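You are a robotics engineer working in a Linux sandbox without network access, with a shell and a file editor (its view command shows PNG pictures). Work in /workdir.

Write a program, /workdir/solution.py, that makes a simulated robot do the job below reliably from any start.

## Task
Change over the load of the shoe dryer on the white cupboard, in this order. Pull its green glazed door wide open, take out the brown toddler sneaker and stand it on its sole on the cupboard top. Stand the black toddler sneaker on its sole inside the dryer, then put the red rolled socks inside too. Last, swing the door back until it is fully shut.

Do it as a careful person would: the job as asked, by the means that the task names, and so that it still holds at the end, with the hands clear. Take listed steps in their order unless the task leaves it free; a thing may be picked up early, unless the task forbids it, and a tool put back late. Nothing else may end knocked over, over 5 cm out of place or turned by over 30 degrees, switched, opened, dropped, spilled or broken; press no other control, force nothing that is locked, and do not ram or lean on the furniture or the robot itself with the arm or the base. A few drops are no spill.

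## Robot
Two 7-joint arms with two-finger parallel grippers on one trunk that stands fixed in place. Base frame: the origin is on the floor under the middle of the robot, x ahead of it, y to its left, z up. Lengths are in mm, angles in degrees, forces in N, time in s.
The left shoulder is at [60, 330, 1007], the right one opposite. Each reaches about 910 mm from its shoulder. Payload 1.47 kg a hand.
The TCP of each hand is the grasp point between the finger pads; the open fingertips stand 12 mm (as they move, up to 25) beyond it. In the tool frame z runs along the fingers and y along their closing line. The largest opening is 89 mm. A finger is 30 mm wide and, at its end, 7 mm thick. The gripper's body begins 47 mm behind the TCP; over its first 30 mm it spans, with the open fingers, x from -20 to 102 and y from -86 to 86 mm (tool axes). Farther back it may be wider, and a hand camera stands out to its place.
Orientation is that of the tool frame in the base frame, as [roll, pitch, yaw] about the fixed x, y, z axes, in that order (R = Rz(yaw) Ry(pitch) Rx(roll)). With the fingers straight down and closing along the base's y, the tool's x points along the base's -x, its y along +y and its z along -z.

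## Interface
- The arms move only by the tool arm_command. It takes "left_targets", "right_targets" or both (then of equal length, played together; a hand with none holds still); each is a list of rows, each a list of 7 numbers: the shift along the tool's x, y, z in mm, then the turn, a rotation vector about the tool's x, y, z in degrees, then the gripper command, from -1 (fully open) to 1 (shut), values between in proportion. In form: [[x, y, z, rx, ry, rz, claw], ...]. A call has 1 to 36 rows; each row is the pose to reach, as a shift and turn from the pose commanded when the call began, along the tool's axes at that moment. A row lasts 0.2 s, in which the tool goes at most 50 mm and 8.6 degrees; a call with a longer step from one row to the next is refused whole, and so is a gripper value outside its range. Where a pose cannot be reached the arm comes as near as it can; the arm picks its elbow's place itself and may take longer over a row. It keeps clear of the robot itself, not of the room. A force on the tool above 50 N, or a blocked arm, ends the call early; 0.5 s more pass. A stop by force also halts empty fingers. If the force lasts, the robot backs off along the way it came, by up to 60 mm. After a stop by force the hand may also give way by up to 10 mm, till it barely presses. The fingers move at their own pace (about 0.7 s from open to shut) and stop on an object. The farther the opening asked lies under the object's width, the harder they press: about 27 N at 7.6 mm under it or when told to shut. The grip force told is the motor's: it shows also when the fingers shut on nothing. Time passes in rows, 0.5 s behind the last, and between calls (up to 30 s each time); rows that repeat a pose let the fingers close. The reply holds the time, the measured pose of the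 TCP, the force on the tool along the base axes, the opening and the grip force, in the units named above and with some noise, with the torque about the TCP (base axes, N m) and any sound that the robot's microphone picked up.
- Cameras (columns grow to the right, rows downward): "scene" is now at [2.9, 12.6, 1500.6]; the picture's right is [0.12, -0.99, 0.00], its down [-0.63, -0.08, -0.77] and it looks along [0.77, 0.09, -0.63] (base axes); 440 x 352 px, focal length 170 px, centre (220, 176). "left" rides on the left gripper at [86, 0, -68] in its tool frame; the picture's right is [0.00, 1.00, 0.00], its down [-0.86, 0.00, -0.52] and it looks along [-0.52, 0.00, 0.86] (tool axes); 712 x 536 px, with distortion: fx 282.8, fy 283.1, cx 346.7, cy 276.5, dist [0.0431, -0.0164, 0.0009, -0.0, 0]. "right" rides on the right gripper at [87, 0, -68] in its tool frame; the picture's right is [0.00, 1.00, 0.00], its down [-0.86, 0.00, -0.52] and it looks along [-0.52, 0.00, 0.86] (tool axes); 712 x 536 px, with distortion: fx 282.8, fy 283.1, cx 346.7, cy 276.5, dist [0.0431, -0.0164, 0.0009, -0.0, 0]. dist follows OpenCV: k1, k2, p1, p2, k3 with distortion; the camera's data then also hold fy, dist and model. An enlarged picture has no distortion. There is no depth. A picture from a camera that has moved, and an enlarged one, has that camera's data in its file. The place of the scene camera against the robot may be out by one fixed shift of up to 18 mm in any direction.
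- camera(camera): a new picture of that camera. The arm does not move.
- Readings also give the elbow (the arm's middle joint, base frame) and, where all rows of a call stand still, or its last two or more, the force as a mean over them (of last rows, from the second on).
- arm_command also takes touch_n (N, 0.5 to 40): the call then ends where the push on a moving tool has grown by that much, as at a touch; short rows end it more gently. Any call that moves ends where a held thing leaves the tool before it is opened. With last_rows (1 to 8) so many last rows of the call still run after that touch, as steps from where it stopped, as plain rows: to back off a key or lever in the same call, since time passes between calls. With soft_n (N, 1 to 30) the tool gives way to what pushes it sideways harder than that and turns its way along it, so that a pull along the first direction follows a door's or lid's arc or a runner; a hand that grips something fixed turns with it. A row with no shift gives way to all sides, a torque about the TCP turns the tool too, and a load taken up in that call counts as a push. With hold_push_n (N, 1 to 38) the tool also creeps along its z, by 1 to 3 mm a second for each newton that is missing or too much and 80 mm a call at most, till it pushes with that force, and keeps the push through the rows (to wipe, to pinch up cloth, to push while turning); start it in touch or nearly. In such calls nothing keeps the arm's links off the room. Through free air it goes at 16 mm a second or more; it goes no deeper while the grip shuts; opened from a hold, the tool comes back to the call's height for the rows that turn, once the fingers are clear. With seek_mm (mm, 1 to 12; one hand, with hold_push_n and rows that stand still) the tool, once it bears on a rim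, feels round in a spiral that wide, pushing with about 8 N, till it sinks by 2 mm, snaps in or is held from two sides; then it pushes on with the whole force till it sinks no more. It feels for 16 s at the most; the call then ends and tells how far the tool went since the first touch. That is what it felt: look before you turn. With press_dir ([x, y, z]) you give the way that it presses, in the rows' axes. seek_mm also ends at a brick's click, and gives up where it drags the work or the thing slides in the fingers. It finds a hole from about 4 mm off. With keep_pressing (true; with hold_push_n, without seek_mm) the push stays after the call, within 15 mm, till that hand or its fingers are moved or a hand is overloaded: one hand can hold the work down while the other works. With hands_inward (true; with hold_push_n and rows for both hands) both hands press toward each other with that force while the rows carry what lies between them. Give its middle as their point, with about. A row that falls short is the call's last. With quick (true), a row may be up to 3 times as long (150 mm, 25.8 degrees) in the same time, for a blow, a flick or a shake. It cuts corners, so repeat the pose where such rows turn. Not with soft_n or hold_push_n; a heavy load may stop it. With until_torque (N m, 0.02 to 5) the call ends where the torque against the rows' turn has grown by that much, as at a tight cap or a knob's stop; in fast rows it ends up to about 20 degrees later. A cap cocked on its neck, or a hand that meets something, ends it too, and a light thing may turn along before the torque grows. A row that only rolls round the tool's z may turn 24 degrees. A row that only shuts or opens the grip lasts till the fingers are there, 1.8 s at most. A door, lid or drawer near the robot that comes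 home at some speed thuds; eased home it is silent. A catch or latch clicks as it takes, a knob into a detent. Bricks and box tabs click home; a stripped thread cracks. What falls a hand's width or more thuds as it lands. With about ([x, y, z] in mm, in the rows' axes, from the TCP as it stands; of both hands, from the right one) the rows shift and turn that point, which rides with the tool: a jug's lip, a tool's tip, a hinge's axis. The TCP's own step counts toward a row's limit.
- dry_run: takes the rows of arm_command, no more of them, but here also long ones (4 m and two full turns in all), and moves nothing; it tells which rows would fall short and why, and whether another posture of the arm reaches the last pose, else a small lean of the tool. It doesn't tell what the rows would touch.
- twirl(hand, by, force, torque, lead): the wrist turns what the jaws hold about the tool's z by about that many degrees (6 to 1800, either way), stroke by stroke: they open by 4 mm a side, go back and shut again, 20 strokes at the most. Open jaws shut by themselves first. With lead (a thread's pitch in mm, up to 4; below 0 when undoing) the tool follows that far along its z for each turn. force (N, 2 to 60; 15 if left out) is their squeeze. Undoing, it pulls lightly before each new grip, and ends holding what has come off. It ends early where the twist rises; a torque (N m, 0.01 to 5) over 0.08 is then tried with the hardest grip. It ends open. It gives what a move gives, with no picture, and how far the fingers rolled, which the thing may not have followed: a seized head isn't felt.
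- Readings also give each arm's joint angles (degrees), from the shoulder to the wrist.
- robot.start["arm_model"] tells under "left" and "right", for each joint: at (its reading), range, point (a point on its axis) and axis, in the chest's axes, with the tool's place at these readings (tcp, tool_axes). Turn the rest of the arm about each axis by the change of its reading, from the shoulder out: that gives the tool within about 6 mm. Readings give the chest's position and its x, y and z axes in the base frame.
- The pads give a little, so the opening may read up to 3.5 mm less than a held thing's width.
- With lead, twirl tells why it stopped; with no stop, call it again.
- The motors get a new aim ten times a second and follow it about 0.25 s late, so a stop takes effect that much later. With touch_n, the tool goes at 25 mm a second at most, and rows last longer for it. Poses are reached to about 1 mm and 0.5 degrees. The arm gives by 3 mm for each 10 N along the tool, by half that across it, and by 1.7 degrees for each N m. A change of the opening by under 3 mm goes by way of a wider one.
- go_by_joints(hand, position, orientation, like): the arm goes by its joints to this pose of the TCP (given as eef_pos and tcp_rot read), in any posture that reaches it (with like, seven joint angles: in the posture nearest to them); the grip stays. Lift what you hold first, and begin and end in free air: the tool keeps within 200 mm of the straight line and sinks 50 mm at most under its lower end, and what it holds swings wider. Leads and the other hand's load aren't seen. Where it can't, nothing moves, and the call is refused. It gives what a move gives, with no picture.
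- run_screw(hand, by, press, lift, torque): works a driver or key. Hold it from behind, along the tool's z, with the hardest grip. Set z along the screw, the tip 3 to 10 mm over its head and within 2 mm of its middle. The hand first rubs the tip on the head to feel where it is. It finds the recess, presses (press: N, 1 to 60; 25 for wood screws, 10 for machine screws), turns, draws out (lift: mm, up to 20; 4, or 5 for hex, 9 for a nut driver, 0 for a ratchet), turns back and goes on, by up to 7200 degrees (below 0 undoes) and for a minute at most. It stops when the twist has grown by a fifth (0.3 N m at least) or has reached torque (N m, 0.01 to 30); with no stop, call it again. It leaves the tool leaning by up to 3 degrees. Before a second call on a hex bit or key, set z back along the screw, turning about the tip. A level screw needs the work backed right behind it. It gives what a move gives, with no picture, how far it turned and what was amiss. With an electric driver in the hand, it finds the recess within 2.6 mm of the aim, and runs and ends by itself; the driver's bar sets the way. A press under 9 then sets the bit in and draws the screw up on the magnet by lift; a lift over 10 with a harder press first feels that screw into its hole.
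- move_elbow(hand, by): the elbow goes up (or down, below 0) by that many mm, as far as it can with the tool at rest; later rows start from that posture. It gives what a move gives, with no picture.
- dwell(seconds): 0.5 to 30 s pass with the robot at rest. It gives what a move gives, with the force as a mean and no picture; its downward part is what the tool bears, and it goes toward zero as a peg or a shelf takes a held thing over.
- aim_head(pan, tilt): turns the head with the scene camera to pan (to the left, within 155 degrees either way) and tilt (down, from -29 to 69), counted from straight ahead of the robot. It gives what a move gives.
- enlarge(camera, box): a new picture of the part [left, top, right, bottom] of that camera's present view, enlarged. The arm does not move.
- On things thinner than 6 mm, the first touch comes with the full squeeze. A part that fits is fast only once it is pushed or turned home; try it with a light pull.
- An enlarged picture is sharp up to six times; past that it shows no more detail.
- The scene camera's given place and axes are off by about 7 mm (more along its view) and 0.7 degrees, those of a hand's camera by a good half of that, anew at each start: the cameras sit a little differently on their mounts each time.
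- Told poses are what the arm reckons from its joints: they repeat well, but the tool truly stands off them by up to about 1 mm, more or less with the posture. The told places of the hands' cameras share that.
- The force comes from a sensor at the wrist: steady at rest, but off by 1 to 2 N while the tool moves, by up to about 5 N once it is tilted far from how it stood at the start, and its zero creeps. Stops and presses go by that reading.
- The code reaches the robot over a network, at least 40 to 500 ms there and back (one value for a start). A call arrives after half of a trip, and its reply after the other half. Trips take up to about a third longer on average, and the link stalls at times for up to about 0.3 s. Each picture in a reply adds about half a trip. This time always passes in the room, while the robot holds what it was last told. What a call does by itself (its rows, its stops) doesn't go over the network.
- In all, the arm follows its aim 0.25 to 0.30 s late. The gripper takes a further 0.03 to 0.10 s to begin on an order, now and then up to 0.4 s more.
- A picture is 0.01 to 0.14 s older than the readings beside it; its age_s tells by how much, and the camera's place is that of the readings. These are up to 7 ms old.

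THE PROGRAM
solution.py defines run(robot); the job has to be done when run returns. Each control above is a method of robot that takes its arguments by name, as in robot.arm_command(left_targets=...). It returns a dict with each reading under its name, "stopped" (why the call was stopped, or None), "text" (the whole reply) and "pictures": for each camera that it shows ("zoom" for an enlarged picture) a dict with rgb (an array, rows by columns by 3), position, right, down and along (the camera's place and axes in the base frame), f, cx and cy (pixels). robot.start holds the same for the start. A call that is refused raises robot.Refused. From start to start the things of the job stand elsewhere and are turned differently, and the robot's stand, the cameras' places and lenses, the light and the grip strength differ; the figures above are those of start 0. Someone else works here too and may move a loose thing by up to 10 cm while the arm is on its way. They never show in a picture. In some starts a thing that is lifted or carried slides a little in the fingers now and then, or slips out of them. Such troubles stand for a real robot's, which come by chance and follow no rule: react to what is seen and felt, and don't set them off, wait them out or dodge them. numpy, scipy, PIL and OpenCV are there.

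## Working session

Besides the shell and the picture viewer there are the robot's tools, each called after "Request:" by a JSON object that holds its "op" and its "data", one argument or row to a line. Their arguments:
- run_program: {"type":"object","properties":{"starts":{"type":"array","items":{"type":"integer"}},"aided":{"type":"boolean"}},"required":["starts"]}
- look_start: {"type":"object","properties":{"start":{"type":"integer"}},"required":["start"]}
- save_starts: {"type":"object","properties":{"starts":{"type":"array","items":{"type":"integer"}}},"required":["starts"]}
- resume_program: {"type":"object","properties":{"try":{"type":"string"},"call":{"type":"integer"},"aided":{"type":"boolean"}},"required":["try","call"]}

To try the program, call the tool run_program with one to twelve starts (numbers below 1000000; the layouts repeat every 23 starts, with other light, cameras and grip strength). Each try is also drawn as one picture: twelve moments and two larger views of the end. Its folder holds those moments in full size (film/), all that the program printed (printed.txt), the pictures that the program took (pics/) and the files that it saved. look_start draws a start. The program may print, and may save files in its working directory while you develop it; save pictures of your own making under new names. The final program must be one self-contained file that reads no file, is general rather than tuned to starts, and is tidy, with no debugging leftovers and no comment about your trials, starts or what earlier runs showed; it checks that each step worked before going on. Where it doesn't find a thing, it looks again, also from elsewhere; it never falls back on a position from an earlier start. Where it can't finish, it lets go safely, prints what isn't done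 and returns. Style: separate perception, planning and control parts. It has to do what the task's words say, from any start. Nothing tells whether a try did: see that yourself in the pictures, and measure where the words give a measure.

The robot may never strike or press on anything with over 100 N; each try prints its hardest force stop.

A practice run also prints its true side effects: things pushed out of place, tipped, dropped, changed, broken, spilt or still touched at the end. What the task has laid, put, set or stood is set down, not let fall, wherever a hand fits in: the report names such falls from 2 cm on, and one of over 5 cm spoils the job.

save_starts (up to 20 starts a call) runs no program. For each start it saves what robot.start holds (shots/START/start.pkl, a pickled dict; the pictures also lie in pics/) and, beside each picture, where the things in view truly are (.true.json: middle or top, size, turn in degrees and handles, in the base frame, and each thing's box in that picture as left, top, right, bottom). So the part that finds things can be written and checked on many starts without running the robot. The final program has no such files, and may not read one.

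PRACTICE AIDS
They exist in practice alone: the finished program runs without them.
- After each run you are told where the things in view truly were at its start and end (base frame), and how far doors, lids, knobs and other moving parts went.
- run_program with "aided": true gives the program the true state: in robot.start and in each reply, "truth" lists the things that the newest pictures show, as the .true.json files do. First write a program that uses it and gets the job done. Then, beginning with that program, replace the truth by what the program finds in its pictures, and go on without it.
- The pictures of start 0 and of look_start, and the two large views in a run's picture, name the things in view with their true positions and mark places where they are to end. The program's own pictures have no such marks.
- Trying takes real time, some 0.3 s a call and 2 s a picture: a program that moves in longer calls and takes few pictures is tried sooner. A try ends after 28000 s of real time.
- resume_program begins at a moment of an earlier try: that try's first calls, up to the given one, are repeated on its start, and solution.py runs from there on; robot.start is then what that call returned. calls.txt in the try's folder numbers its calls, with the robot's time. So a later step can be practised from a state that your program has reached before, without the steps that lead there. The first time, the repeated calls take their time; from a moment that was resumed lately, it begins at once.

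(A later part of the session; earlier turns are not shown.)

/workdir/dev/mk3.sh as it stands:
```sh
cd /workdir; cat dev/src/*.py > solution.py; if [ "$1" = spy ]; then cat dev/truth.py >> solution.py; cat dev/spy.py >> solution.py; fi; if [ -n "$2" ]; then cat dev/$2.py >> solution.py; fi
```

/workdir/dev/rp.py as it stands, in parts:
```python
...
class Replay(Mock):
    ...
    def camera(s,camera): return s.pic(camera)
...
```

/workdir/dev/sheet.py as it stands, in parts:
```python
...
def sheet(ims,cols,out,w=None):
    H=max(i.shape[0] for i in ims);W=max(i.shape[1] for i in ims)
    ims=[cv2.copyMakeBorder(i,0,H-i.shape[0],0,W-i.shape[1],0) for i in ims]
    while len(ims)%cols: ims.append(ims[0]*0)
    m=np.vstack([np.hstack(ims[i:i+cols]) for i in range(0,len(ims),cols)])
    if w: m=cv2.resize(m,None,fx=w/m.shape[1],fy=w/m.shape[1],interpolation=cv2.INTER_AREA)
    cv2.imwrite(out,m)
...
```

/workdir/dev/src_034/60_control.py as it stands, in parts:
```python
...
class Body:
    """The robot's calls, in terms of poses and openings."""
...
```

View /workdir/dev/sheet.png

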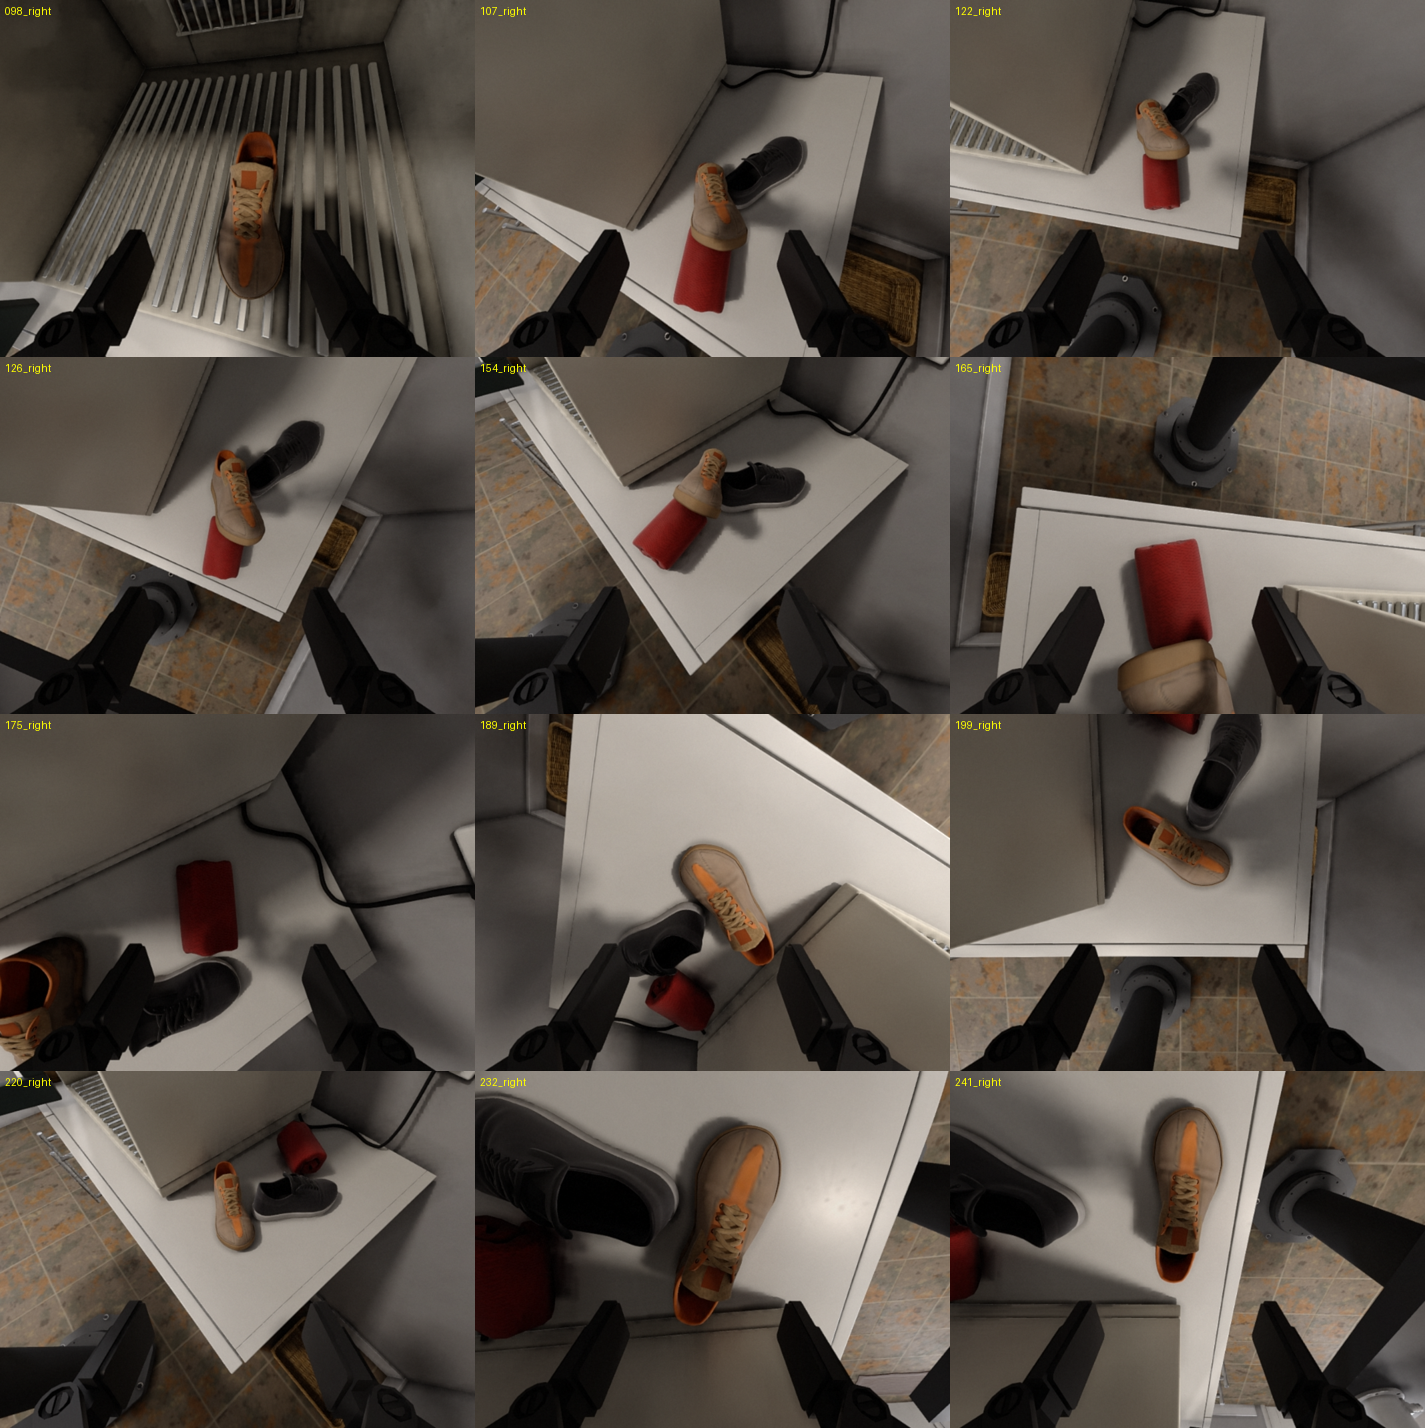

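Request:
{"op": "run_program", "data": {
  "starts": [47,48,49,50,51,52,53,54,55,56,57,58]
}}

```text
start 47: the program ran to its end; ended at 373 s after 196 calls; force stops 0; side effects: sock pair tipped; picture: runs/039_start47/film.png
truly, at the start (base frame, mm): shoe dryer door middle [595.0, 73.0, 953.0], turned to 0.0 degrees (shut 0.0, open 110.0); right toddler suede sneaker middle [700.0, 17.0, 869.0], turned 172.0 degrees; shoe-care cupboard top top [805.0, 200.0, 800.0], turned -90.0 degrees; right toddler mesh sneaker middle [784.0, -349.0, 835.0], turned 90.0 degrees; shoe dryer top [766.0, 59.0, 836.0], turned 82.0 degrees; rolled socks middle [632.0, -342.0, 830.0], turned -103.0 degrees; start button of the shoe dryer middle [564.0, -64.0, 1128.0], slid to -0.0 (shut 0.0, open 4.0)
truly, at the end (base frame, mm): shoe dryer door middle [595.0, 73.0, 953.0], turned to 0.0 degrees (shut 0.0, open 110.0); right toddler suede sneaker middle [637.0, -198.0, 833.0], turned -151.0 degrees; right toddler mesh sneaker middle [721.0, 145.0, 871.0], turned 12.0 degrees; shoe dryer top [766.0, 59.0, 836.0], turned 82.0 degrees; rolled socks middle [677.0, 7.0, 869.0], turned 172.0 degrees
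truly, parts that move: shoe dryer door turns from 0 (shut) to 110 (open) degrees: 0 at the start, 0 to 104.4 on the way, 0 at the end; start button of the shoe dryer slides from 0 (shut) to 4 (open) mm: -0 at the start, -0 to -0 on the way, -0 at the end; shoe dryer fan turns from 0 (shut) to 360 (open) degrees: -0 at the start, -0 to -0 on the way, -0 at the end; right shoe-care cupboard door turns from 0 (shut) to 108 (open) degrees: 0 at the start, 0 to 0 on the way, 0 at the end

start 48: the program ran to its end; ended at 336 s after 178 calls; force stops 0; side effects: none; picture: runs/039_start48/film.png
truly, at the start (base frame, mm): shoe dryer door middle [569.0, 60.0, 953.0], turned to 0.0 degrees (shut 0.0, open 110.0); right toddler suede sneaker middle [680.0, 20.0, 869.0], turned -180.0 degrees; shoe-care cupboard top top [755.0, 250.0, 800.0], turned -90.0 degrees; right toddler mesh sneaker middle [593.0, -325.0, 835.0], turned 73.0 degrees; shoe dryer top [740.0, 70.0, 836.0], turned 90.0 degrees; rolled socks middle [725.0, -333.0, 830.0], turned -69.0 degrees; start button of the shoe dryer middle [558.0, -80.0, 1128.0], slid to -0.0 (shut 0.0, open 4.0); shoe dryer middle [756.0, 70.0, 977.0], turned 90.0 degrees
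truly, at the end (base frame, mm): shoe dryer door middle [569.0, 60.0, 953.0], turned to 0.0 degrees (shut 0.0, open 110.0); right toddler suede sneaker middle [798.0, -207.0, 833.0], turned -152.0 degrees; right toddler mesh sneaker middle [686.0, 131.0, 871.0], turned -1.0 degrees; shoe dryer top [740.0, 70.0, 836.0], turned 90.0 degrees; rolled socks middle [667.0, 11.0, 866.0], turned -165.0 degrees
truly, parts that move: shoe dryer door turns from 0 (shut) to 110 (open) degrees: 0 at the start, 0 to 104 on the way, 0 at the end; start button of the shoe dryer slides from 0 (shut) to 4 (open) mm: -0 at the start, -0 to -0 on the way, -0 at the end; shoe dryer fan turns from 0 (shut) to 360 (open) degrees: -0 at the start, -0 to -0 on the way, 0 at the end; right shoe-care cupboard door turns from 0 (shut) to 108 (open) degrees: 0 at the start, 0 to 0 on the way, 0 at the end

start 49: the program ran to its end; ended at 314 s after 172 calls; force stops 0; side effects: none; picture: runs/039_start49/film.png
truly, at the start (base frame, mm): shoe dryer door middle [603.0, 89.0, 953.0], turned to 0.0 degrees (shut 0.0, open 110.0); right toddler suede sneaker middle [717.0, 57.0, 869.0], turned -175.0 degrees; shoe-care cupboard top top [855.0, 250.0, 800.0], turned -90.0 degrees; right toddler mesh sneaker middle [716.0, -281.0, 835.0], turned 75.0 degrees; shoe dryer top [773.0, 112.0, 836.0], turned 95.0 degrees; rolled socks middle [822.0, -308.0, 830.0], turned -3.0 degrees; start button of the shoe dryer middle [603.0, -52.0, 1128.0], slid to -0.0 (shut 0.0, open 4.0)
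truly, at the end (base frame, mm): shoe dryer door middle [603.0, 89.0, 953.0], turned to 0.0 degrees (shut 0.0, open 110.0); right toddler suede sneaker middle [876.0, -211.0, 833.0], turned 179.0 degrees; shoe-care cupboard top top [855.0, 250.0, 800.0], turned -90.0 degrees; right toddler mesh sneaker middle [715.0, 153.0, 871.0], turned 6.0 degrees; shoe dryer top [773.0, 112.0, 836.0], turned 95.0 degrees; rolled socks middle [701.0, 27.0, 866.0], turned 5.0 degrees
truly, parts that move: shoe dryer door turns from 0 (shut) to 110 (open) degrees: 0 at the start, 0 to 103.6 on the way, 0 at the end; start button of the shoe dryer slides from 0 (shut) to 4 (open) mm: -0 at the start, -0 to -0 on the way, -0 at the end; shoe dryer fan turns from 0 (shut) to 360 (open) degrees: -0 at the start, -0 to -0 on the way, -0 at the end; right shoe-care cupboard door turns from 0 (shut) to 108 (open) degrees: 0 at the start, 0 to 0 on the way, 0 at the end

start 50: the program ran to its end; ended at 327 s after 161 calls; force stops 0; side effects: none; picture: runs/039_start50/film.png
truly, at the start (base frame, mm): shoe dryer door middle [596.0, 61.0, 953.0], turned to 0.0 degrees (shut 0.0, open 110.0); right toddler suede sneaker middle [709.0, 28.0, 869.0], turned -176.0 degrees; right toddler mesh sneaker middle [658.0, -345.0, 835.0], turned -134.0 degrees; shoe dryer top [765.0, 82.0, 836.0], turned 94.0 degrees; rolled socks middle [828.0, -303.0, 830.0], turned 131.0 degrees; start button of the shoe dryer middle [593.0, -79.0, 1128.0], slid to -0.0 (shut 0.0, open 4.0)
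truly, at the end (base frame, mm): shoe dryer door middle [596.0, 61.0, 953.0], turned to 0.0 degrees (shut 0.0, open 110.0); right toddler suede sneaker middle [656.0, -195.0, 833.0], turned -150.0 degrees; right toddler mesh sneaker middle [708.0, 154.0, 871.0], turned -165.0 degrees; shoe dryer top [765.0, 82.0, 836.0], turned 94.0 degrees; rolled socks middle [686.0, 20.0, 866.0], turned 171.0 degrees
truly, parts that move: shoe dryer door turns from 0 (shut) to 110 (open) degrees: 0 at the start, 0 to 104.1 on the way, 0 at the end; start button of the shoe dryer slides from 0 (shut) to 4 (open) mm: -0 at the start, -0 to -0 on the way, -0 at the end; shoe dryer fan turns from 0 (shut) to 360 (open) degrees: -0 at the start, -0 to -0 on the way, -0 at the end; right shoe-care cupboard door turns from 0 (shut) to 108 (open) degrees: 0 at the start, 0 to 0 on the way, 0 at the end

start 51: the program ran to its end; ended at 349 s after 209 calls; force stops 0; side effects: none; picture: runs/039_start51/film.png
truly, at the start (base frame, mm): shoe dryer door middle [569.0, 160.0, 953.0], turned to 0.0 degrees (shut 0.0, open 110.0); right toddler suede sneaker middle [680.0, 120.0, 869.0], turned -180.0 degrees; shoe-care cupboard top top [755.0, 350.0, 800.0], turned -90.0 degrees; right toddler mesh sneaker middle [732.0, -185.0, 835.0], turned 41.0 degrees; shoe dryer top [740.0, 170.0, 836.0], turned 90.0 degrees; rolled socks middle [579.0, -139.0, 830.0], turned 106.0 degrees; start button of the shoe dryer middle [557.0, 20.0, 1128.0], slid to -0.0 (shut 0.0, open 4.0); shoe dryer middle [756.0, 170.0, 977.0], turned 90.0 degrees
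truly, at the end (base frame, mm): shoe dryer door middle [569.0, 160.0, 953.0], turned to 0.0 degrees (shut 0.0, open 110.0); right toddler suede sneaker middle [850.0, -217.0, 833.0], turned -119.0 degrees; shoe-care cupboard top top [755.0, 350.0, 800.0], turned -90.0 degrees; right toddler mesh sneaker middle [684.0, 212.0, 871.0], turned 16.0 degrees; shoe dryer top [740.0, 170.0, 836.0], turned 90.0 degrees; rolled socks middle [663.0, 90.0, 866.0], turned 0.0 degrees
truly, parts that move: shoe dryer door turns from 0 (shut) to 110 (open) degrees: 0 at the start, 0 to 106.2 on the way, 0 at the end; start button of the shoe dryer slides from 0 (shut) to 4 (open) mm: -0 at the start, -0 to -0 on the way, -0 at the end; right shoe-care cupboard door turns from 0 (shut) to 108 (open) degrees: 0 at the start, 0 to 0 on the way, 0 at the end; shoe dryer fan turns from 0 (shut) to 360 (open) degrees: 0 at the start, 0 to 0 on the way, 0 at the end

start 52: the program ran to its end; ended at 306 s after 178 calls; force stops 0; side effects: none; picture: runs/039_start52/film.png
truly, at the start (base frame, mm): shoe dryer door middle [669.0, 60.0, 953.0], turned to 0.0 degrees (shut 0.0, open 110.0); right toddler suede sneaker middle [780.0, 20.0, 869.0], turned -180.0 degrees; right toddler mesh sneaker middle [694.0, -196.0, 835.0], turned 14.0 degrees; shoe dryer top [840.0, 70.0, 836.0], turned 90.0 degrees; rolled socks middle [805.0, -311.0, 830.0], turned 144.0 degrees; start button of the shoe dryer middle [658.0, -80.0, 1128.0], slid to -0.0 (shut 0.0, open 4.0)
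truly, at the end (base frame, mm): shoe dryer door middle [669.0, 60.0, 953.0], turned to 0.0 degrees (shut 0.0, open 110.0); right toddler suede sneaker middle [912.0, -224.0, 833.0], turned 179.0 degrees; shoe-care cupboard top top [855.0, 250.0, 800.0], turned -90.0 degrees; right toddler mesh sneaker middle [769.0, 133.0, 871.0], turned 16.0 degrees; shoe dryer top [840.0, 70.0, 836.0], turned 90.0 degrees; rolled socks middle [769.0, 12.0, 866.0], turned -164.0 degrees
truly, parts that move: shoe dryer door turns from 0 (shut) to 110 (open) degrees: 0 at the start, 0 to 105.3 on the way, 0 at the end; start button of the shoe dryer slides from 0 (shut) to 4 (open) mm: -0 at the start, -0 to -0 on the way, -0 at the end; shoe dryer fan turns from 0 (shut) to 360 (open) degrees: -0 at the start, -0 to -0 on the way, -0 at the end; right shoe-care cupboard door turns from 0 (shut) to 108 (open) degrees: 0 at the start, 0 to 0 on the way, 0 at the end

start 53: the program ran to its end; ended at 348 s after 197 calls; force stops 0; side effects: none; picture: runs/039_start53/film.png
truly, at the start (base frame, mm): shoe dryer door middle [669.0, 160.0, 953.0], turned to 0.0 degrees (shut 0.0, open 110.0); right toddler suede sneaker middle [780.0, 120.0, 869.0], turned -180.0 degrees; shoe-care cupboard top top [855.0, 350.0, 800.0], turned -90.0 degrees; right toddler mesh sneaker middle [841.0, -158.0, 835.0], turned -114.0 degrees; shoe dryer top [840.0, 170.0, 836.0], turned 90.0 degrees; rolled socks middle [727.0, -214.0, 830.0], turned 102.0 degrees; start button of the shoe dryer middle [657.0, 20.0, 1128.0], slid to -0.0 (shut 0.0, open 4.0)
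truly, at the end (base frame, mm): shoe dryer door middle [669.0, 160.0, 953.0], turned to 0.0 degrees (shut 0.0, open 110.0); right toddler suede sneaker middle [708.0, -104.0, 833.0], turned 179.0 degrees; shoe-care cupboard top top [855.0, 350.0, 800.0], turned -90.0 degrees; right toddler mesh sneaker middle [769.0, 110.0, 871.0], turned -165.0 degrees; shoe dryer top [840.0, 170.0, 836.0], turned 90.0 degrees; rolled socks middle [751.0, 212.0, 866.0], turned 18.0 degrees
truly, parts that move: shoe dryer door turns from 0 (shut) to 110 (open) degrees: 0 at the start, 0 to 105.8 on the way, 0 at the end; start button of the shoe dryer slides from 0 (shut) to 4 (open) mm: -0 at the start, -0 to -0 on the way, -0 at the end; shoe dryer fan turns from 0 (shut) to 360 (open) degrees: -0 at the start, -0 to -0 on the way, 0 at the end; right shoe-care cupboard door turns from 0 (shut) to 108 (open) degrees: 0 at the start, 0 to 0 on the way, 0 at the end

start 54: the program ran to its end; ended at 461 s after 218 calls; force stops 0; side effects: none; picture: runs/039_start54/film.png
truly, at the start (base frame, mm): shoe dryer door middle [619.0, 60.0, 953.0], turned to 0.0 degrees (shut 0.0, open 110.0); right toddler suede sneaker middle [730.0, 20.0, 869.0], turned -180.0 degrees; shoe-care cupboard top top [805.0, 250.0, 800.0], turned -90.0 degrees; right toddler mesh sneaker middle [781.0, -344.0, 835.0], turned -86.0 degrees; shoe dryer top [790.0, 70.0, 836.0], turned 90.0 degrees; rolled socks middle [691.0, -323.0, 830.0], turned 92.0 degrees; start button of the shoe dryer middle [608.0, -80.0, 1128.0], slid to -0.0 (shut 0.0, open 4.0); shoe proofer bottle trigger middle [720.0, 800.0, 980.0], turned to -0.0 degrees (shut 0.0, open 20.0); shoe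 proofer bottle middle [690.0, 800.0, 912.0], turned -180.0 degrees; shoe brush middle [673.0, 680.0, 842.0], turned -180.0 degrees; left kids boot middle [680.0, 521.0, 857.0], turned 176.0 degrees; right kids boot middle [680.0, 410.0, 857.0], turned -180.0 degrees
truly, at the end (base frame, mm): shoe dryer door middle [619.0, 60.0, 953.0], turned to 0.0 degrees (shut 0.0, open 110.0); right toddler suede sneaker middle [900.0, -242.0, 833.0], turned 165.0 degrees; shoe-care cupboard top top [805.0, 250.0, 800.0], turned -90.0 degrees; right toddler mesh sneaker middle [737.0, 133.0, 871.0], turned -169.0 degrees; shoe dryer top [790.0, 70.0, 836.0], turned 90.0 degrees; rolled socks middle [713.0, 10.0, 866.0], turned 0.0 degrees
truly, parts that move: shoe dryer door turns from 0 (shut) to 110 (open) degrees: 0 at the start, 0 to 105.2 on the way, 0 at the end; start button of the shoe dryer slides from 0 (shut) to 4 (open) mm: -0 at the start, -0 to -0 on the way, -0 at the end; shoe proofer bottle trigger turns from 0 (shut) to 20 (open) degrees: -0 at the start, -0 to -0 on the way, -0 at the end; shoe dryer fan turns from 0 (shut) to 360 (open) degrees: -0 at the start, -0 to -0 on the way, 0 at the end; right shoe-care cupboard door turns from 0 (shut) to 108 (open) degrees: 0 at the start, 0 to 0 on the way, 0 at the end

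start 55: the program ran to its end; ended at 378 s after 223 calls; force stops 0; side effects: none; picture: runs/039_start55/film.png
truly, at the start (base frame, mm): shoe dryer door middle [605.0, 126.0, 953.0], turned to 0.0 degrees (shut 0.0, open 110.0); right toddler suede sneaker middle [716.0, 87.0, 869.0], turned -180.0 degrees; shoe-care cupboard top top [805.0, 250.0, 800.0], turned -90.0 degrees; right toddler mesh sneaker middle [637.0, -235.0, 835.0], turned 167.0 degrees; shoe dryer top [776.0, 138.0, 836.0], turned 90.0 degrees; rolled socks middle [703.0, -357.0, 830.0], turned -79.0 degrees; start button of the shoe dryer middle [595.0, -14.0, 1128.0], slid to -0.0 (shut 0.0, open 4.0)
truly, at the end (base frame, mm): shoe dryer door middle [605.0, 126.0, 953.0], turned to 0.0 degrees (shut 0.0, open 110.0); right toddler suede sneaker middle [864.0, -226.0, 833.0], turned 163.0 degrees; shoe-care cupboard top top [805.0, 250.0, 800.0], turned -90.0 degrees; right toddler mesh sneaker middle [720.0, 195.0, 871.0], turned 178.0 degrees; shoe dryer top [776.0, 138.0, 836.0], turned 90.0 degrees; rolled socks middle [699.0, 77.0, 866.0], turned 0.0 degrees
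truly, parts that move: shoe dryer door turns from 0 (shut) to 110 (open) degrees: 0 at the start, 0 to 103.5 on the way, 0 at the end; start button of the shoe dryer slides from 0 (shut) to 4 (open) mm: -0 at the start, -0 to -0 on the way, -0 at the end; shoe dryer fan turns from 0 (shut) to 360 (open) degrees: -0 at the start, -0 to -0 on the way, -0 at the end; right shoe-care cupboard door turns from 0 (shut) to 108 (open) degrees: 0 at the start, 0 to 0 on the way, 0 at the end

start 56: the program ran to its end; ended at 389 s after 210 calls; force stops 0; side effects: none; picture: runs/039_start56/film.png
truly, at the start (base frame, mm): shoe dryer door middle [619.0, 110.0, 953.0], turned to 0.0 degrees (shut 0.0, open 110.0); right toddler suede sneaker middle [730.0, 70.0, 869.0], turned -180.0 degrees; right toddler mesh sneaker middle [774.0, -135.0, 835.0], turned 4.0 degrees; shoe dryer top [790.0, 120.0, 836.0], turned 90.0 degrees; rolled socks middle [732.0, -261.0, 830.0], turned -16.0 degrees; start button of the shoe dryer middle [607.0, -30.0, 1128.0], slid to -0.0 (shut 0.0, open 4.0)
truly, at the end (base frame, mm): shoe dryer door middle [619.0, 110.0, 953.0], turned to 0.0 degrees (shut 0.0, open 110.0); right toddler suede sneaker middle [880.0, -282.0, 833.0], turned -158.0 degrees; right toddler mesh sneaker middle [733.0, 179.0, 871.0], turned -180.0 degrees; shoe dryer top [790.0, 120.0, 836.0], turned 90.0 degrees; rolled socks middle [712.0, 61.0, 866.0], turned 0.0 degrees
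truly, parts that move: shoe dryer door turns from 0 (shut) to 110 (open) degrees: 0 at the start, 0 to 104.7 on the way, 0 at the end; start button of the shoe dryer slides from 0 (shut) to 4 (open) mm: -0 at the start, -0 to -0 on the way, -0 at the end; shoe dryer fan turns from 0 (shut) to 360 (open) degrees: -0 at the start, -0 to -0 on the way, -0 at the end; right shoe-care cupboard door turns from 0 (shut) to 108 (open) degrees: 0 at the start, 0 to 0 on the way, 0 at the end

start 57: the program ran to its end; ended at 356 s after 214 calls; force stops 0; side effects: none; picture: runs/039_start57/film.png
truly, at the start (base frame, mm): shoe dryer door middle [584.0, 158.0, 953.0], turned to 0.0 degrees (shut 0.0, open 110.0); right toddler suede sneaker middle [701.0, 137.0, 869.0], turned -170.0 degrees; shoe-care cupboard top top [755.0, 350.0, 800.0], turned -90.0 degrees; right toddler mesh sneaker middle [821.0, -133.0, 835.0], turned 50.0 degrees; shoe dryer top [751.0, 197.0, 836.0], turned 100.0 degrees; rolled socks middle [663.0, -240.0, 830.0], turned 47.0 degrees; start button of the shoe dryer middle [597.0, 18.0, 1128.0], slid to -0.0 (shut 0.0, open 4.0)
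truly, at the end (base frame, mm): shoe dryer door middle [584.0, 158.0, 953.0], turned to 0.0 degrees (shut 0.0, open 110.0); right toddler suede sneaker middle [606.0, -139.0, 833.0], turned -151.0 degrees; shoe-care cupboard top top [755.0, 350.0, 800.0], turned -90.0 degrees; right toddler mesh sneaker middle [686.0, 230.0, 871.0], turned 26.0 degrees; shoe dryer top [751.0, 197.0, 836.0], turned 100.0 degrees; rolled socks middle [686.0, 107.0, 866.0], turned 10.0 degrees
truly, parts that move: shoe dryer door turns from 0 (shut) to 110 (open) degrees: 0 at the start, 0 to 105.5 on the way, 0 at the end; start button of the shoe dryer slides from 0 (shut) to 4 (open) mm: -0 at the start, -0 to -0 on the way, -0 at the end; shoe dryer fan turns from 0 (shut) to 360 (open) degrees: -0 at the start, -0 to -0 on the way, -0 at the end; right shoe-care cupboard door turns from 0 (shut) to 108 (open) degrees: 0 at the start, 0 to 0 on the way, 0 at the end

start 58: the program ran to its end; ended at 375 s after 180 calls; force stops 0; side effects: none; picture: runs/039_start58/film.png
truly, at the start (base frame, mm): shoe dryer door middle [569.0, 110.0, 953.0], turned to 0.0 degrees (shut 0.0, open 110.0); right toddler suede sneaker middle [680.0, 70.0, 869.0], turned -180.0 degrees; shoe-care cupboard top top [755.0, 300.0, 800.0], turned -90.0 degrees; right toddler mesh sneaker middle [741.0, -227.0, 835.0], turned -25.0 degrees; shoe dryer top [740.0, 120.0, 836.0], turned 90.0 degrees; rolled socks middle [587.0, -203.0, 830.0], turned 15.0 degrees; start button of the shoe dryer middle [558.0, -30.0, 1128.0], slid to -0.0 (shut 0.0, open 4.0); shoe dryer middle [756.0, 120.0, 977.0], turned 90.0 degrees; right kids boot middle [630.0, 459.0, 857.0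], turned -180.0 degrees
truly, at the end (base frame, mm): shoe dryer door middle [569.0, 110.0, 953.0], turned to 0.0 degrees (shut 0.0, open 110.0); right toddler suede sneaker middle [846.0, -279.0, 833.0], turned -134.0 degrees; shoe-care cupboard top top [755.0, 300.0, 800.0], turned -90.0 degrees; right toddler mesh sneaker middle [684.0, 184.0, 871.0], turned -154.0 degrees; shoe dryer top [740.0, 120.0, 836.0], turned 90.0 degrees; rolled socks middle [661.0, 62.0, 866.0], turned -1.0 degrees
truly, parts that move: shoe dryer door turns from 0 (shut) to 110 (open) degrees: 0 at the start, 0 to 105.1 on the way, 0 at the end; start button of the shoe dryer slides from 0 (shut) to 4 (open) mm: -0 at the start, -0 to -0 on the way, -0 at the end; shoe dryer fan turns from 0 (shut) to 360 (open) degrees: -0 at the start, -0 to -0 on the way, -0 at the end; right shoe-care cupboard door turns from 0 (shut) to 108 (open) degrees: 0 at the start, 0 to 0 on the way, 0 at the end
```

```bash
cd /workdir && cat > dev/sh.py <<'EOF'
import sys,glob,os
from PIL import Image,ImageDraw
D=sys.argv[1];lo,hi=map(int,sys.argv[2:4])
fs=[f for f in sorted(glob.glob(f'/workdir/runs/{D}/pics/*.png')) if lo<=int(os.path.basename(f)[:3])<=hi][:12]
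W,H=475,357
s=Image.new('RGB',(3*W,(len(fs)+2)//3*H))
for i,f in enumerate(fs):
    m=Image.open(f).convert('RGB').resize((W,H));ImageDraw.Draw(m).text((5,5),os.path.basename(f),fill='yellow');s.paste(m,((i%3)*W,(i//3)*H))
s.save('/workdir/dev/sheet.png')
EOF
ls runs/039_start47/pics | grep png | tr '\n' ' '; python dev/sh.py 039_start47 85 400
```

```text
000_left.png 000_right.png 000_scene.png 013_scene.png 014_scene.png 015_zoom.png 021_right.png 027_right.png 032_right.png 043_right.png 063_left.png 074_left.png 091_right.png 093_right.png 103_right.png 115_right.png 117_right.png 128_right.png 142_right.png 153_right.png 155_right.png 166_right.png 185_left.png 195_right.png 208_left.png 218_right.png 227_right.png 
```

View /workdir/dev/sheet.png

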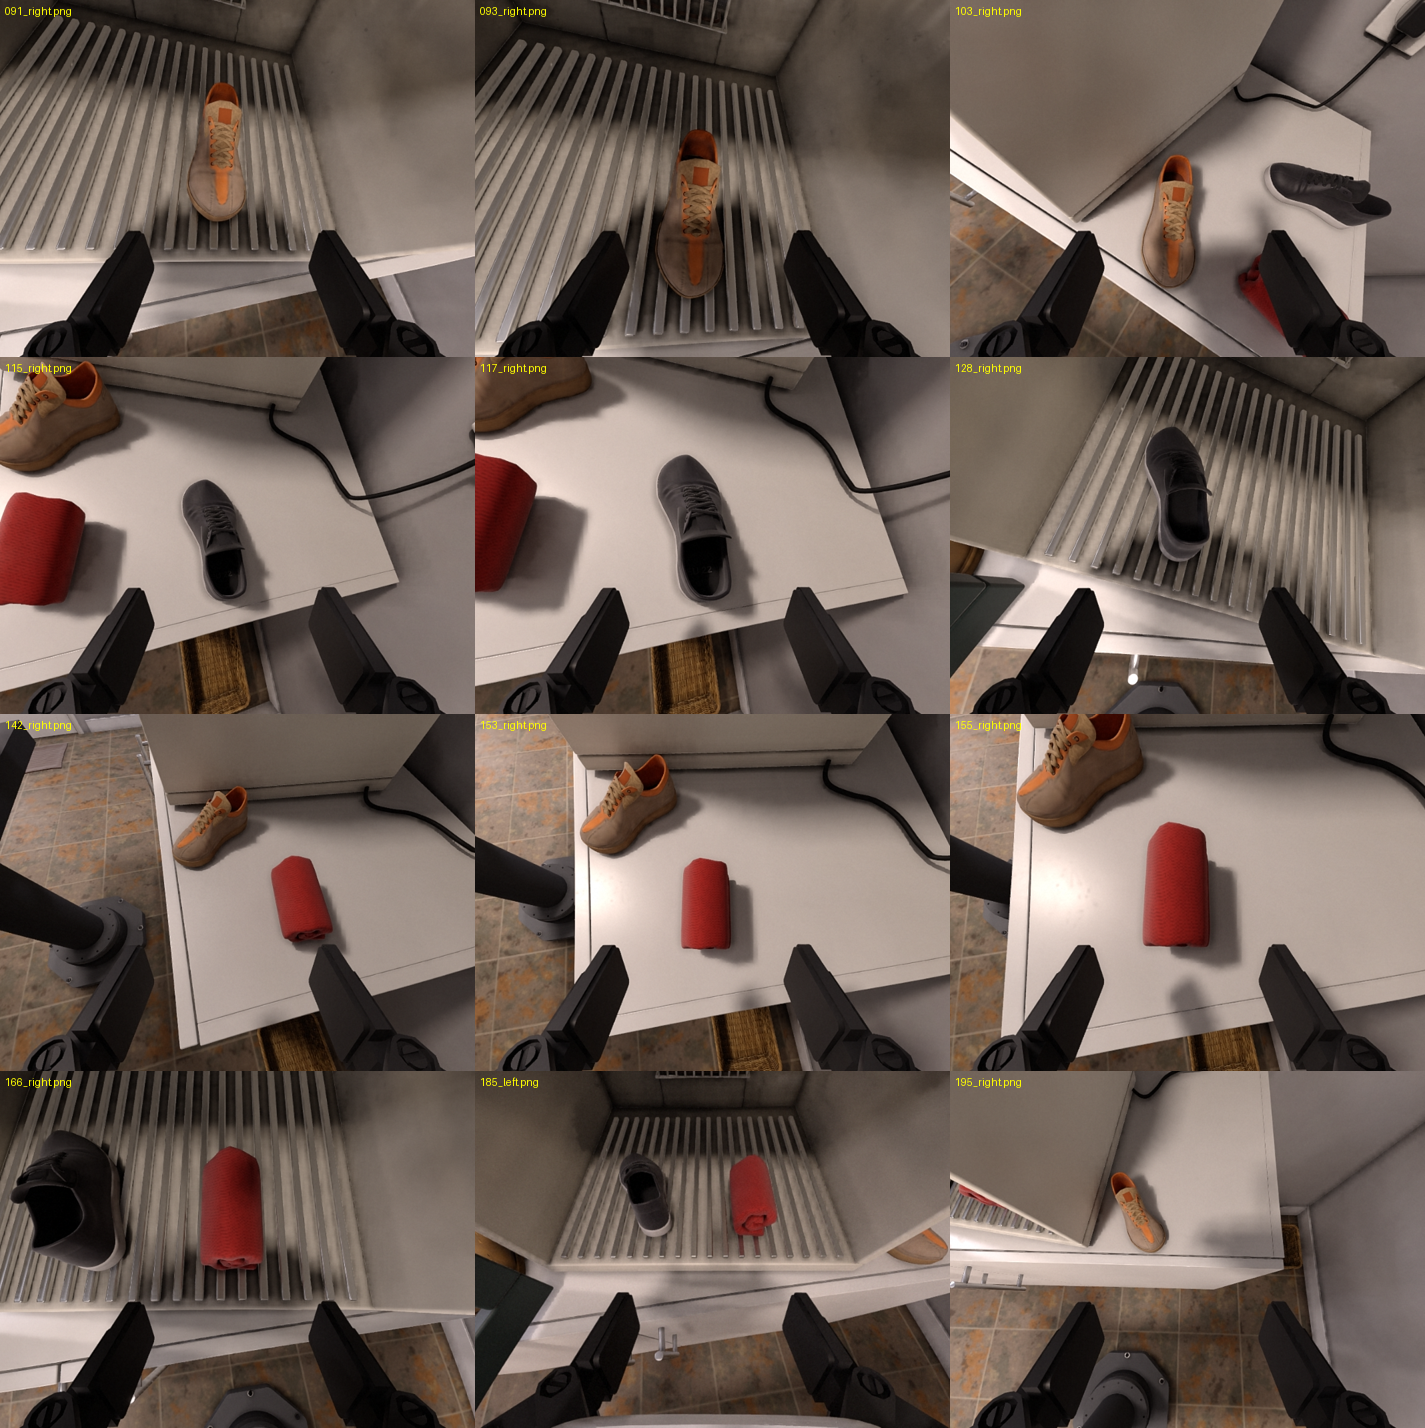

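```bash
cd /workdir && sed -n 92,122p runs/039_start47/calls.txt | tr '\n' ';'; cat > dev/xr.py <<'EOF'

def run(robot):
    b=Body(robot)
    print(robot.start['clock'],robot.start['right_eef_pos'])
    for c in ('scene','right'):
        r=robot.camera(camera=c)
        print(c,[(t['name'][-12:],t.get('centre'),t.get('yaw'),t.get('tilt')) for t in r['truth'] if 'sock' in t['name'] or 'sneaker' in t['name']])
EOF
sh dev/mk3.sh "" xr
```

```text
92 164.9 s go_by_joints;93 165.1 s camera;94 166.8 s arm_command;95 167.0 s camera;96 170.5 s arm_command;97 175.8 s arm_command;98 177.1 s arm_command;99 181.9 s arm_command;100 196.2 s arm_command;101 198.2 s arm_command;102 199.5 s arm_command;103 201.4 s arm_command;104 201.5 s camera;105 207.7 s go_by_joints;106 209.6 s go_by_joints;107 210.8 s go_by_joints;108 212.1 s go_by_joints;109 214.1 s go_by_joints;110 215.4 s go_by_joints;111 216.9 s go_by_joints;112 218.1 s go_by_joints;113 219.3 s go_by_joints;114 220.8 s go_by_joints;115 222.1 s go_by_joints;116 222.2 s camera;117 223.8 s arm_command;118 228.4 s go_by_joints;119 230.0 s go_by_joints;120 231.3 s go_by_joints;121 232.5 s go_by_joints;122 233.9 s go_by_joints;
```

Request:
{"op": "resume_program", "data": {
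  "try": "039_start47",
  "call": 104,
  "aided": true
}}

```text
start 47: the program ran to its end; ended at 202 s after 2 calls; force stops 0; side effects: none; picture: runs/040_start47/film.png
truly, at the start (base frame, mm): shoe dryer door middle [595.0, 73.0, 953.0], turned to 0.0 degrees (shut 0.0, open 110.0); right toddler suede sneaker middle [700.0, 17.0, 869.0], turned 172.0 degrees; shoe-care cupboard top top [805.0, 200.0, 800.0], turned -90.0 degrees; right toddler mesh sneaker middle [784.0, -349.0, 835.0], turned 90.0 degrees; shoe dryer top [766.0, 59.0, 836.0], turned 82.0 degrees; rolled socks middle [632.0, -342.0, 830.0], turned -103.0 degrees; start button of the shoe dryer middle [564.0, -64.0, 1128.0], slid to -0.0 (shut 0.0, open 4.0)
truly, at the end (base frame, mm): shoe dryer door middle [421.0, 356.0, 953.0], turned to 104.4 degrees (shut 0.0, open 110.0); right toddler suede sneaker middle [637.0, -198.0, 833.0], turned -151.0 degrees; shoe-care cupboard top top [805.0, 200.0, 800.0], turned -90.0 degrees; right toddler mesh sneaker middle [721.0, 145.0, 871.0], turned 12.0 degrees; shoe dryer top [766.0, 59.0, 836.0], turned 82.0 degrees; rolled socks middle [632.0, -342.0, 830.0], turned -103.0 degrees; shoe dryer middle [782.0, 57.0, 977.0], turned 82.0 degrees; right kids boot middle [680.0, 360.0, 857.0], turned -180.0 degrees; start button of the shoe dryer middle [564.0, -64.0, 1128.0], slid to -0.0 (shut 0.0, open 4.0); left kids boot middle [680.0, 471.0, 857.0], turned 176.0 degrees
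truly, parts that move: shoe dryer door turns from 0 (shut) to 110 (open) degrees: 0 at the start, 0 to 104.4 on the way, 104.4 at the end; start button of the shoe dryer slides from 0 (shut) to 4 (open) mm: -0 at the start, -0 to -0 on the way, -0 at the end; shoe dryer fan turns from 0 (shut) to 360 (open) degrees: -0 at the start, -0 to -0 on the way, -0 at the end; right shoe-care cupboard door turns from 0 (shut) to 108 (open) degrees: 0 at the start, 0 to 0 on the way, 0 at the end
201.5 [605.6, 142.1, 925.7]
scene [('uede sneaker', [637.0, -198.0, 833.0], -151.0, 0), ('mesh sneaker', [721.0, 145.0, 871.0], 12.0, 0), ('rolled socks', [632.0, -342.0, 830.0], -103.0, 0)]
right [('uede sneaker', [637.0, -198.0, 833.0], -151.0, 0), ('mesh sneaker', [721.0, 145.0, 871.0], 12.0, 0), ('rolled socks', [632.0, -342.0, 830.0], -103.0, 0)]
```

Request:
{"op": "resume_program", "data": {
  "try": "039_start47",
  "call": 116,
  "aided": true
}}

```text
start 47: the program ran to its end; ended at 223 s after 2 calls; force stops 0; side effects: sock pair tipped; picture: runs/041_start47/film.png
truly, at the start (base frame, mm): shoe dryer door middle [595.0, 73.0, 953.0], turned to 0.0 degrees (shut 0.0, open 110.0); right toddler suede sneaker middle [700.0, 17.0, 869.0], turned 172.0 degrees; shoe-care cupboard top top [805.0, 200.0, 800.0], turned -90.0 degrees; right toddler mesh sneaker middle [784.0, -349.0, 835.0], turned 90.0 degrees; shoe dryer top [766.0, 59.0, 836.0], turned 82.0 degrees; rolled socks middle [632.0, -342.0, 830.0], turned -103.0 degrees; start button of the shoe dryer middle [564.0, -64.0, 1128.0], slid to -0.0 (shut 0.0, open 4.0)
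truly, at the end (base frame, mm): shoe dryer door middle [421.0, 356.0, 953.0], turned to 104.4 degrees (shut 0.0, open 110.0); right toddler suede sneaker middle [637.0, -198.0, 833.0], turned -151.0 degrees; right toddler mesh sneaker middle [721.0, 145.0, 871.0], turned 12.0 degrees; shoe dryer top [766.0, 59.0, 836.0], turned 82.0 degrees; rolled socks middle [714.0, -338.0, 834.0], turned -100.0 degrees; shoe dryer cord middle [974.0, -276.0, 834.0]; start button of the shoe dryer middle [564.0, -64.0, 1128.0], slid to -0.0 (shut 0.0, open 4.0); shoe dryer plug middle [1038.0, -340.0, 960.0], turned -90.0 degrees
truly, parts that move: shoe dryer door turns from 0 (shut) to 110 (open) degrees: 0 at the start, 0 to 104.4 on the way, 104.4 at the end; start button of the shoe dryer slides from 0 (shut) to 4 (open) mm: -0 at the start, -0 to -0 on the way, -0 at the end
222.2 [616.3, -407.5, 925.5]
scene [('uede sneaker', [637.0, -198.0, 833.0], -151.0, 0), ('mesh sneaker', [721.0, 145.0, 871.0], 12.0, 0), ('rolled socks', [714.0, -338.0, 834.0], -100.0, 76)]
right [('uede sneaker', [637.0, -198.0, 833.0], -151.0, 0), ('mesh sneaker', [721.0, 145.0, 871.0], 12.0, 0), ('rolled socks', [714.0, -338.0, 834.0], -100.0, 76)]
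```

Request:
{"op": "resume_program", "data": {
  "try": "039_start47",
  "call": 111,
  "aided": true
}}

```text
start 47: the program ran to its end; ended at 217 s after 2 calls; force stops 0; side effects: none; picture: runs/042_start47/film.png
truly, at the start (base frame, mm): shoe dryer door middle [595.0, 73.0, 953.0], turned to 0.0 degrees (shut 0.0, open 110.0); right toddler suede sneaker middle [700.0, 17.0, 869.0], turned 172.0 degrees; shoe-care cupboard top top [805.0, 200.0, 800.0], turned -90.0 degrees; right toddler mesh sneaker middle [784.0, -349.0, 835.0], turned 90.0 degrees; shoe dryer top [766.0, 59.0, 836.0], turned 82.0 degrees; rolled socks middle [632.0, -342.0, 830.0], turned -103.0 degrees; start button of the shoe dryer middle [564.0, -64.0, 1128.0], slid to -0.0 (shut 0.0, open 4.0)
truly, at the end (base frame, mm): shoe dryer door middle [421.0, 356.0, 953.0], turned to 104.4 degrees (shut 0.0, open 110.0); right toddler suede sneaker middle [637.0, -198.0, 833.0], turned -151.0 degrees; right toddler mesh sneaker middle [721.0, 145.0, 871.0], turned 12.0 degrees; shoe dryer top [766.0, 59.0, 836.0], turned 82.0 degrees; rolled socks middle [632.0, -342.0, 830.0], turned -103.0 degrees; start button of the shoe dryer middle [564.0, -64.0, 1128.0], slid to -0.0 (shut 0.0, open 4.0)
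truly, parts that move: shoe dryer door turns from 0 (shut) to 110 (open) degrees: 0 at the start, 0 to 104.4 on the way, 104.4 at the end; start button of the shoe dryer slides from 0 (shut) to 4 (open) mm: -0 at the start, -0 to -0 on the way, -0 at the end
216.9 [632.5, -138.4, 1390.5]
scene [('uede sneaker', [637.0, -198.0, 833.0], -151.0, 0), ('mesh sneaker', [721.0, 145.0, 871.0], 12.0, 0), ('rolled socks', [632.0, -342.0, 830.0], -103.0, 0)]
right [('uede sneaker', [637.0, -198.0, 833.0], -151.0, 0), ('mesh sneaker', [721.0, 145.0, 871.0], 12.0, 0), ('rolled socks', [632.0, -342.0, 830.0], -103.0, 0)]
```

Request:
{"op": "resume_program", "data": {
  "try": "039_start47",
  "call": 113,
  "aided": true
}}

```text
start 47: the program ran to its end; ended at 220 s after 2 calls; force stops 0; side effects: none; picture: runs/043_start47/film.png
truly, at the start (base frame, mm): shoe dryer door middle [595.0, 73.0, 953.0], turned to 0.0 degrees (shut 0.0, open 110.0); right toddler suede sneaker middle [700.0, 17.0, 869.0], turned 172.0 degrees; shoe-care cupboard top top [805.0, 200.0, 800.0], turned -90.0 degrees; right toddler mesh sneaker middle [784.0, -349.0, 835.0], turned 90.0 degrees; shoe dryer top [766.0, 59.0, 836.0], turned 82.0 degrees; rolled socks middle [632.0, -342.0, 830.0], turned -103.0 degrees; start button of the shoe dryer middle [564.0, -64.0, 1128.0], slid to -0.0 (shut 0.0, open 4.0)
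truly, at the end (base frame, mm): shoe dryer door middle [421.0, 356.0, 953.0], turned to 104.4 degrees (shut 0.0, open 110.0); right toddler suede sneaker middle [637.0, -198.0, 833.0], turned -151.0 degrees; right toddler mesh sneaker middle [721.0, 145.0, 871.0], turned 12.0 degrees; shoe dryer top [766.0, 59.0, 836.0], turned 82.0 degrees; rolled socks middle [632.0, -342.0, 830.0], turned -103.0 degrees; start button of the shoe dryer middle [564.0, -64.0, 1128.0], slid to -0.0 (shut 0.0, open 4.0); shoe dryer plug middle [1038.0, -340.0, 960.0], turned -90.0 degrees; shoe dryer cord middle [974.0, -276.0, 834.0]; shoe dryer middle [782.0, 57.0, 977.0], turned 82.0 degrees
truly, parts that move: shoe dryer door turns from 0 (shut) to 110 (open) degrees: 0 at the start, 0 to 104.4 on the way, 104.4 at the end; start button of the shoe dryer slides from 0 (shut) to 4 (open) mm: -0 at the start, -0 to -0 on the way, -0 at the end; shoe dryer fan turns from 0 (shut) to 360 (open) degrees: -0 at the start, -0 to -0 on the way, -0 at the end
219.3 [716.4, -286.6, 1032.8]
scene [('uede sneaker', [637.0, -198.0, 833.0], -151.0, 0), ('mesh sneaker', [721.0, 145.0, 871.0], 12.0, 0), ('rolled socks', [632.0, -342.0, 830.0], -103.0, 0)]
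right [('uede sneaker', [637.0, -198.0, 833.0], -151.0, 0), ('mesh sneaker', [721.0, 145.0, 871.0], 12.0, 0), ('rolled socks', [632.0, -342.0, 830.0], -103.0, 0)]
```

Request:
{"op": "resume_program", "data": {
  "try": "039_start47",
  "call": 114,
  "aided": true
}}

```text
start 47: the program ran to its end; ended at 221 s after 2 calls; force stops 0; side effects: sock pair tipped; picture: runs/044_start47/film.png
truly, at the start (base frame, mm): shoe dryer door middle [595.0, 73.0, 953.0], turned to 0.0 degrees (shut 0.0, open 110.0); right toddler suede sneaker middle [700.0, 17.0, 869.0], turned 172.0 degrees; shoe-care cupboard top top [805.0, 200.0, 800.0], turned -90.0 degrees; right toddler mesh sneaker middle [784.0, -349.0, 835.0], turned 90.0 degrees; shoe dryer top [766.0, 59.0, 836.0], turned 82.0 degrees; rolled socks middle [632.0, -342.0, 830.0], turned -103.0 degrees; start button of the shoe dryer middle [564.0, -64.0, 1128.0], slid to -0.0 (shut 0.0, open 4.0)
truly, at the end (base frame, mm): shoe dryer door middle [421.0, 356.0, 953.0], turned to 104.4 degrees (shut 0.0, open 110.0); right toddler suede sneaker middle [637.0, -198.0, 833.0], turned -151.0 degrees; right toddler mesh sneaker middle [721.0, 145.0, 871.0], turned 12.0 degrees; shoe dryer top [766.0, 59.0, 836.0], turned 82.0 degrees; rolled socks middle [714.0, -338.0, 834.0], turned -100.0 degrees; shoe dryer cord middle [974.0, -276.0, 834.0]; start button of the shoe dryer middle [564.0, -64.0, 1128.0], slid to -0.0 (shut 0.0, open 4.0); shoe dryer plug middle [1038.0, -340.0, 960.0], turned -90.0 degrees
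truly, parts that move: shoe dryer door turns from 0 (shut) to 110 (open) degrees: 0 at the start, 0 to 104.4 on the way, 104.4 at the end; start button of the shoe dryer slides from 0 (shut) to 4 (open) mm: -0 at the start, -0 to -0 on the way, -0 at the end; shoe dryer fan turns from 0 (shut) to 360 (open) degrees: -0 at the start, -0 to -0 on the way, -0 at the end
220.8 [649.2, -375.2, 926.3]
scene [('uede sneaker', [637.0, -198.0, 833.0], -151.0, 0), ('mesh sneaker', [721.0, 145.0, 871.0], 12.0, 0), ('rolled socks', [715.0, -338.0, 834.0], -100.0, 73)]
right [('uede sneaker', [637.0, -198.0, 833.0], -151.0, 0), ('mesh sneaker', [721.0, 145.0, 871.0], 12.0, 0), ('rolled socks', [713.0, -338.0, 834.0], -100.0, 76)]
```

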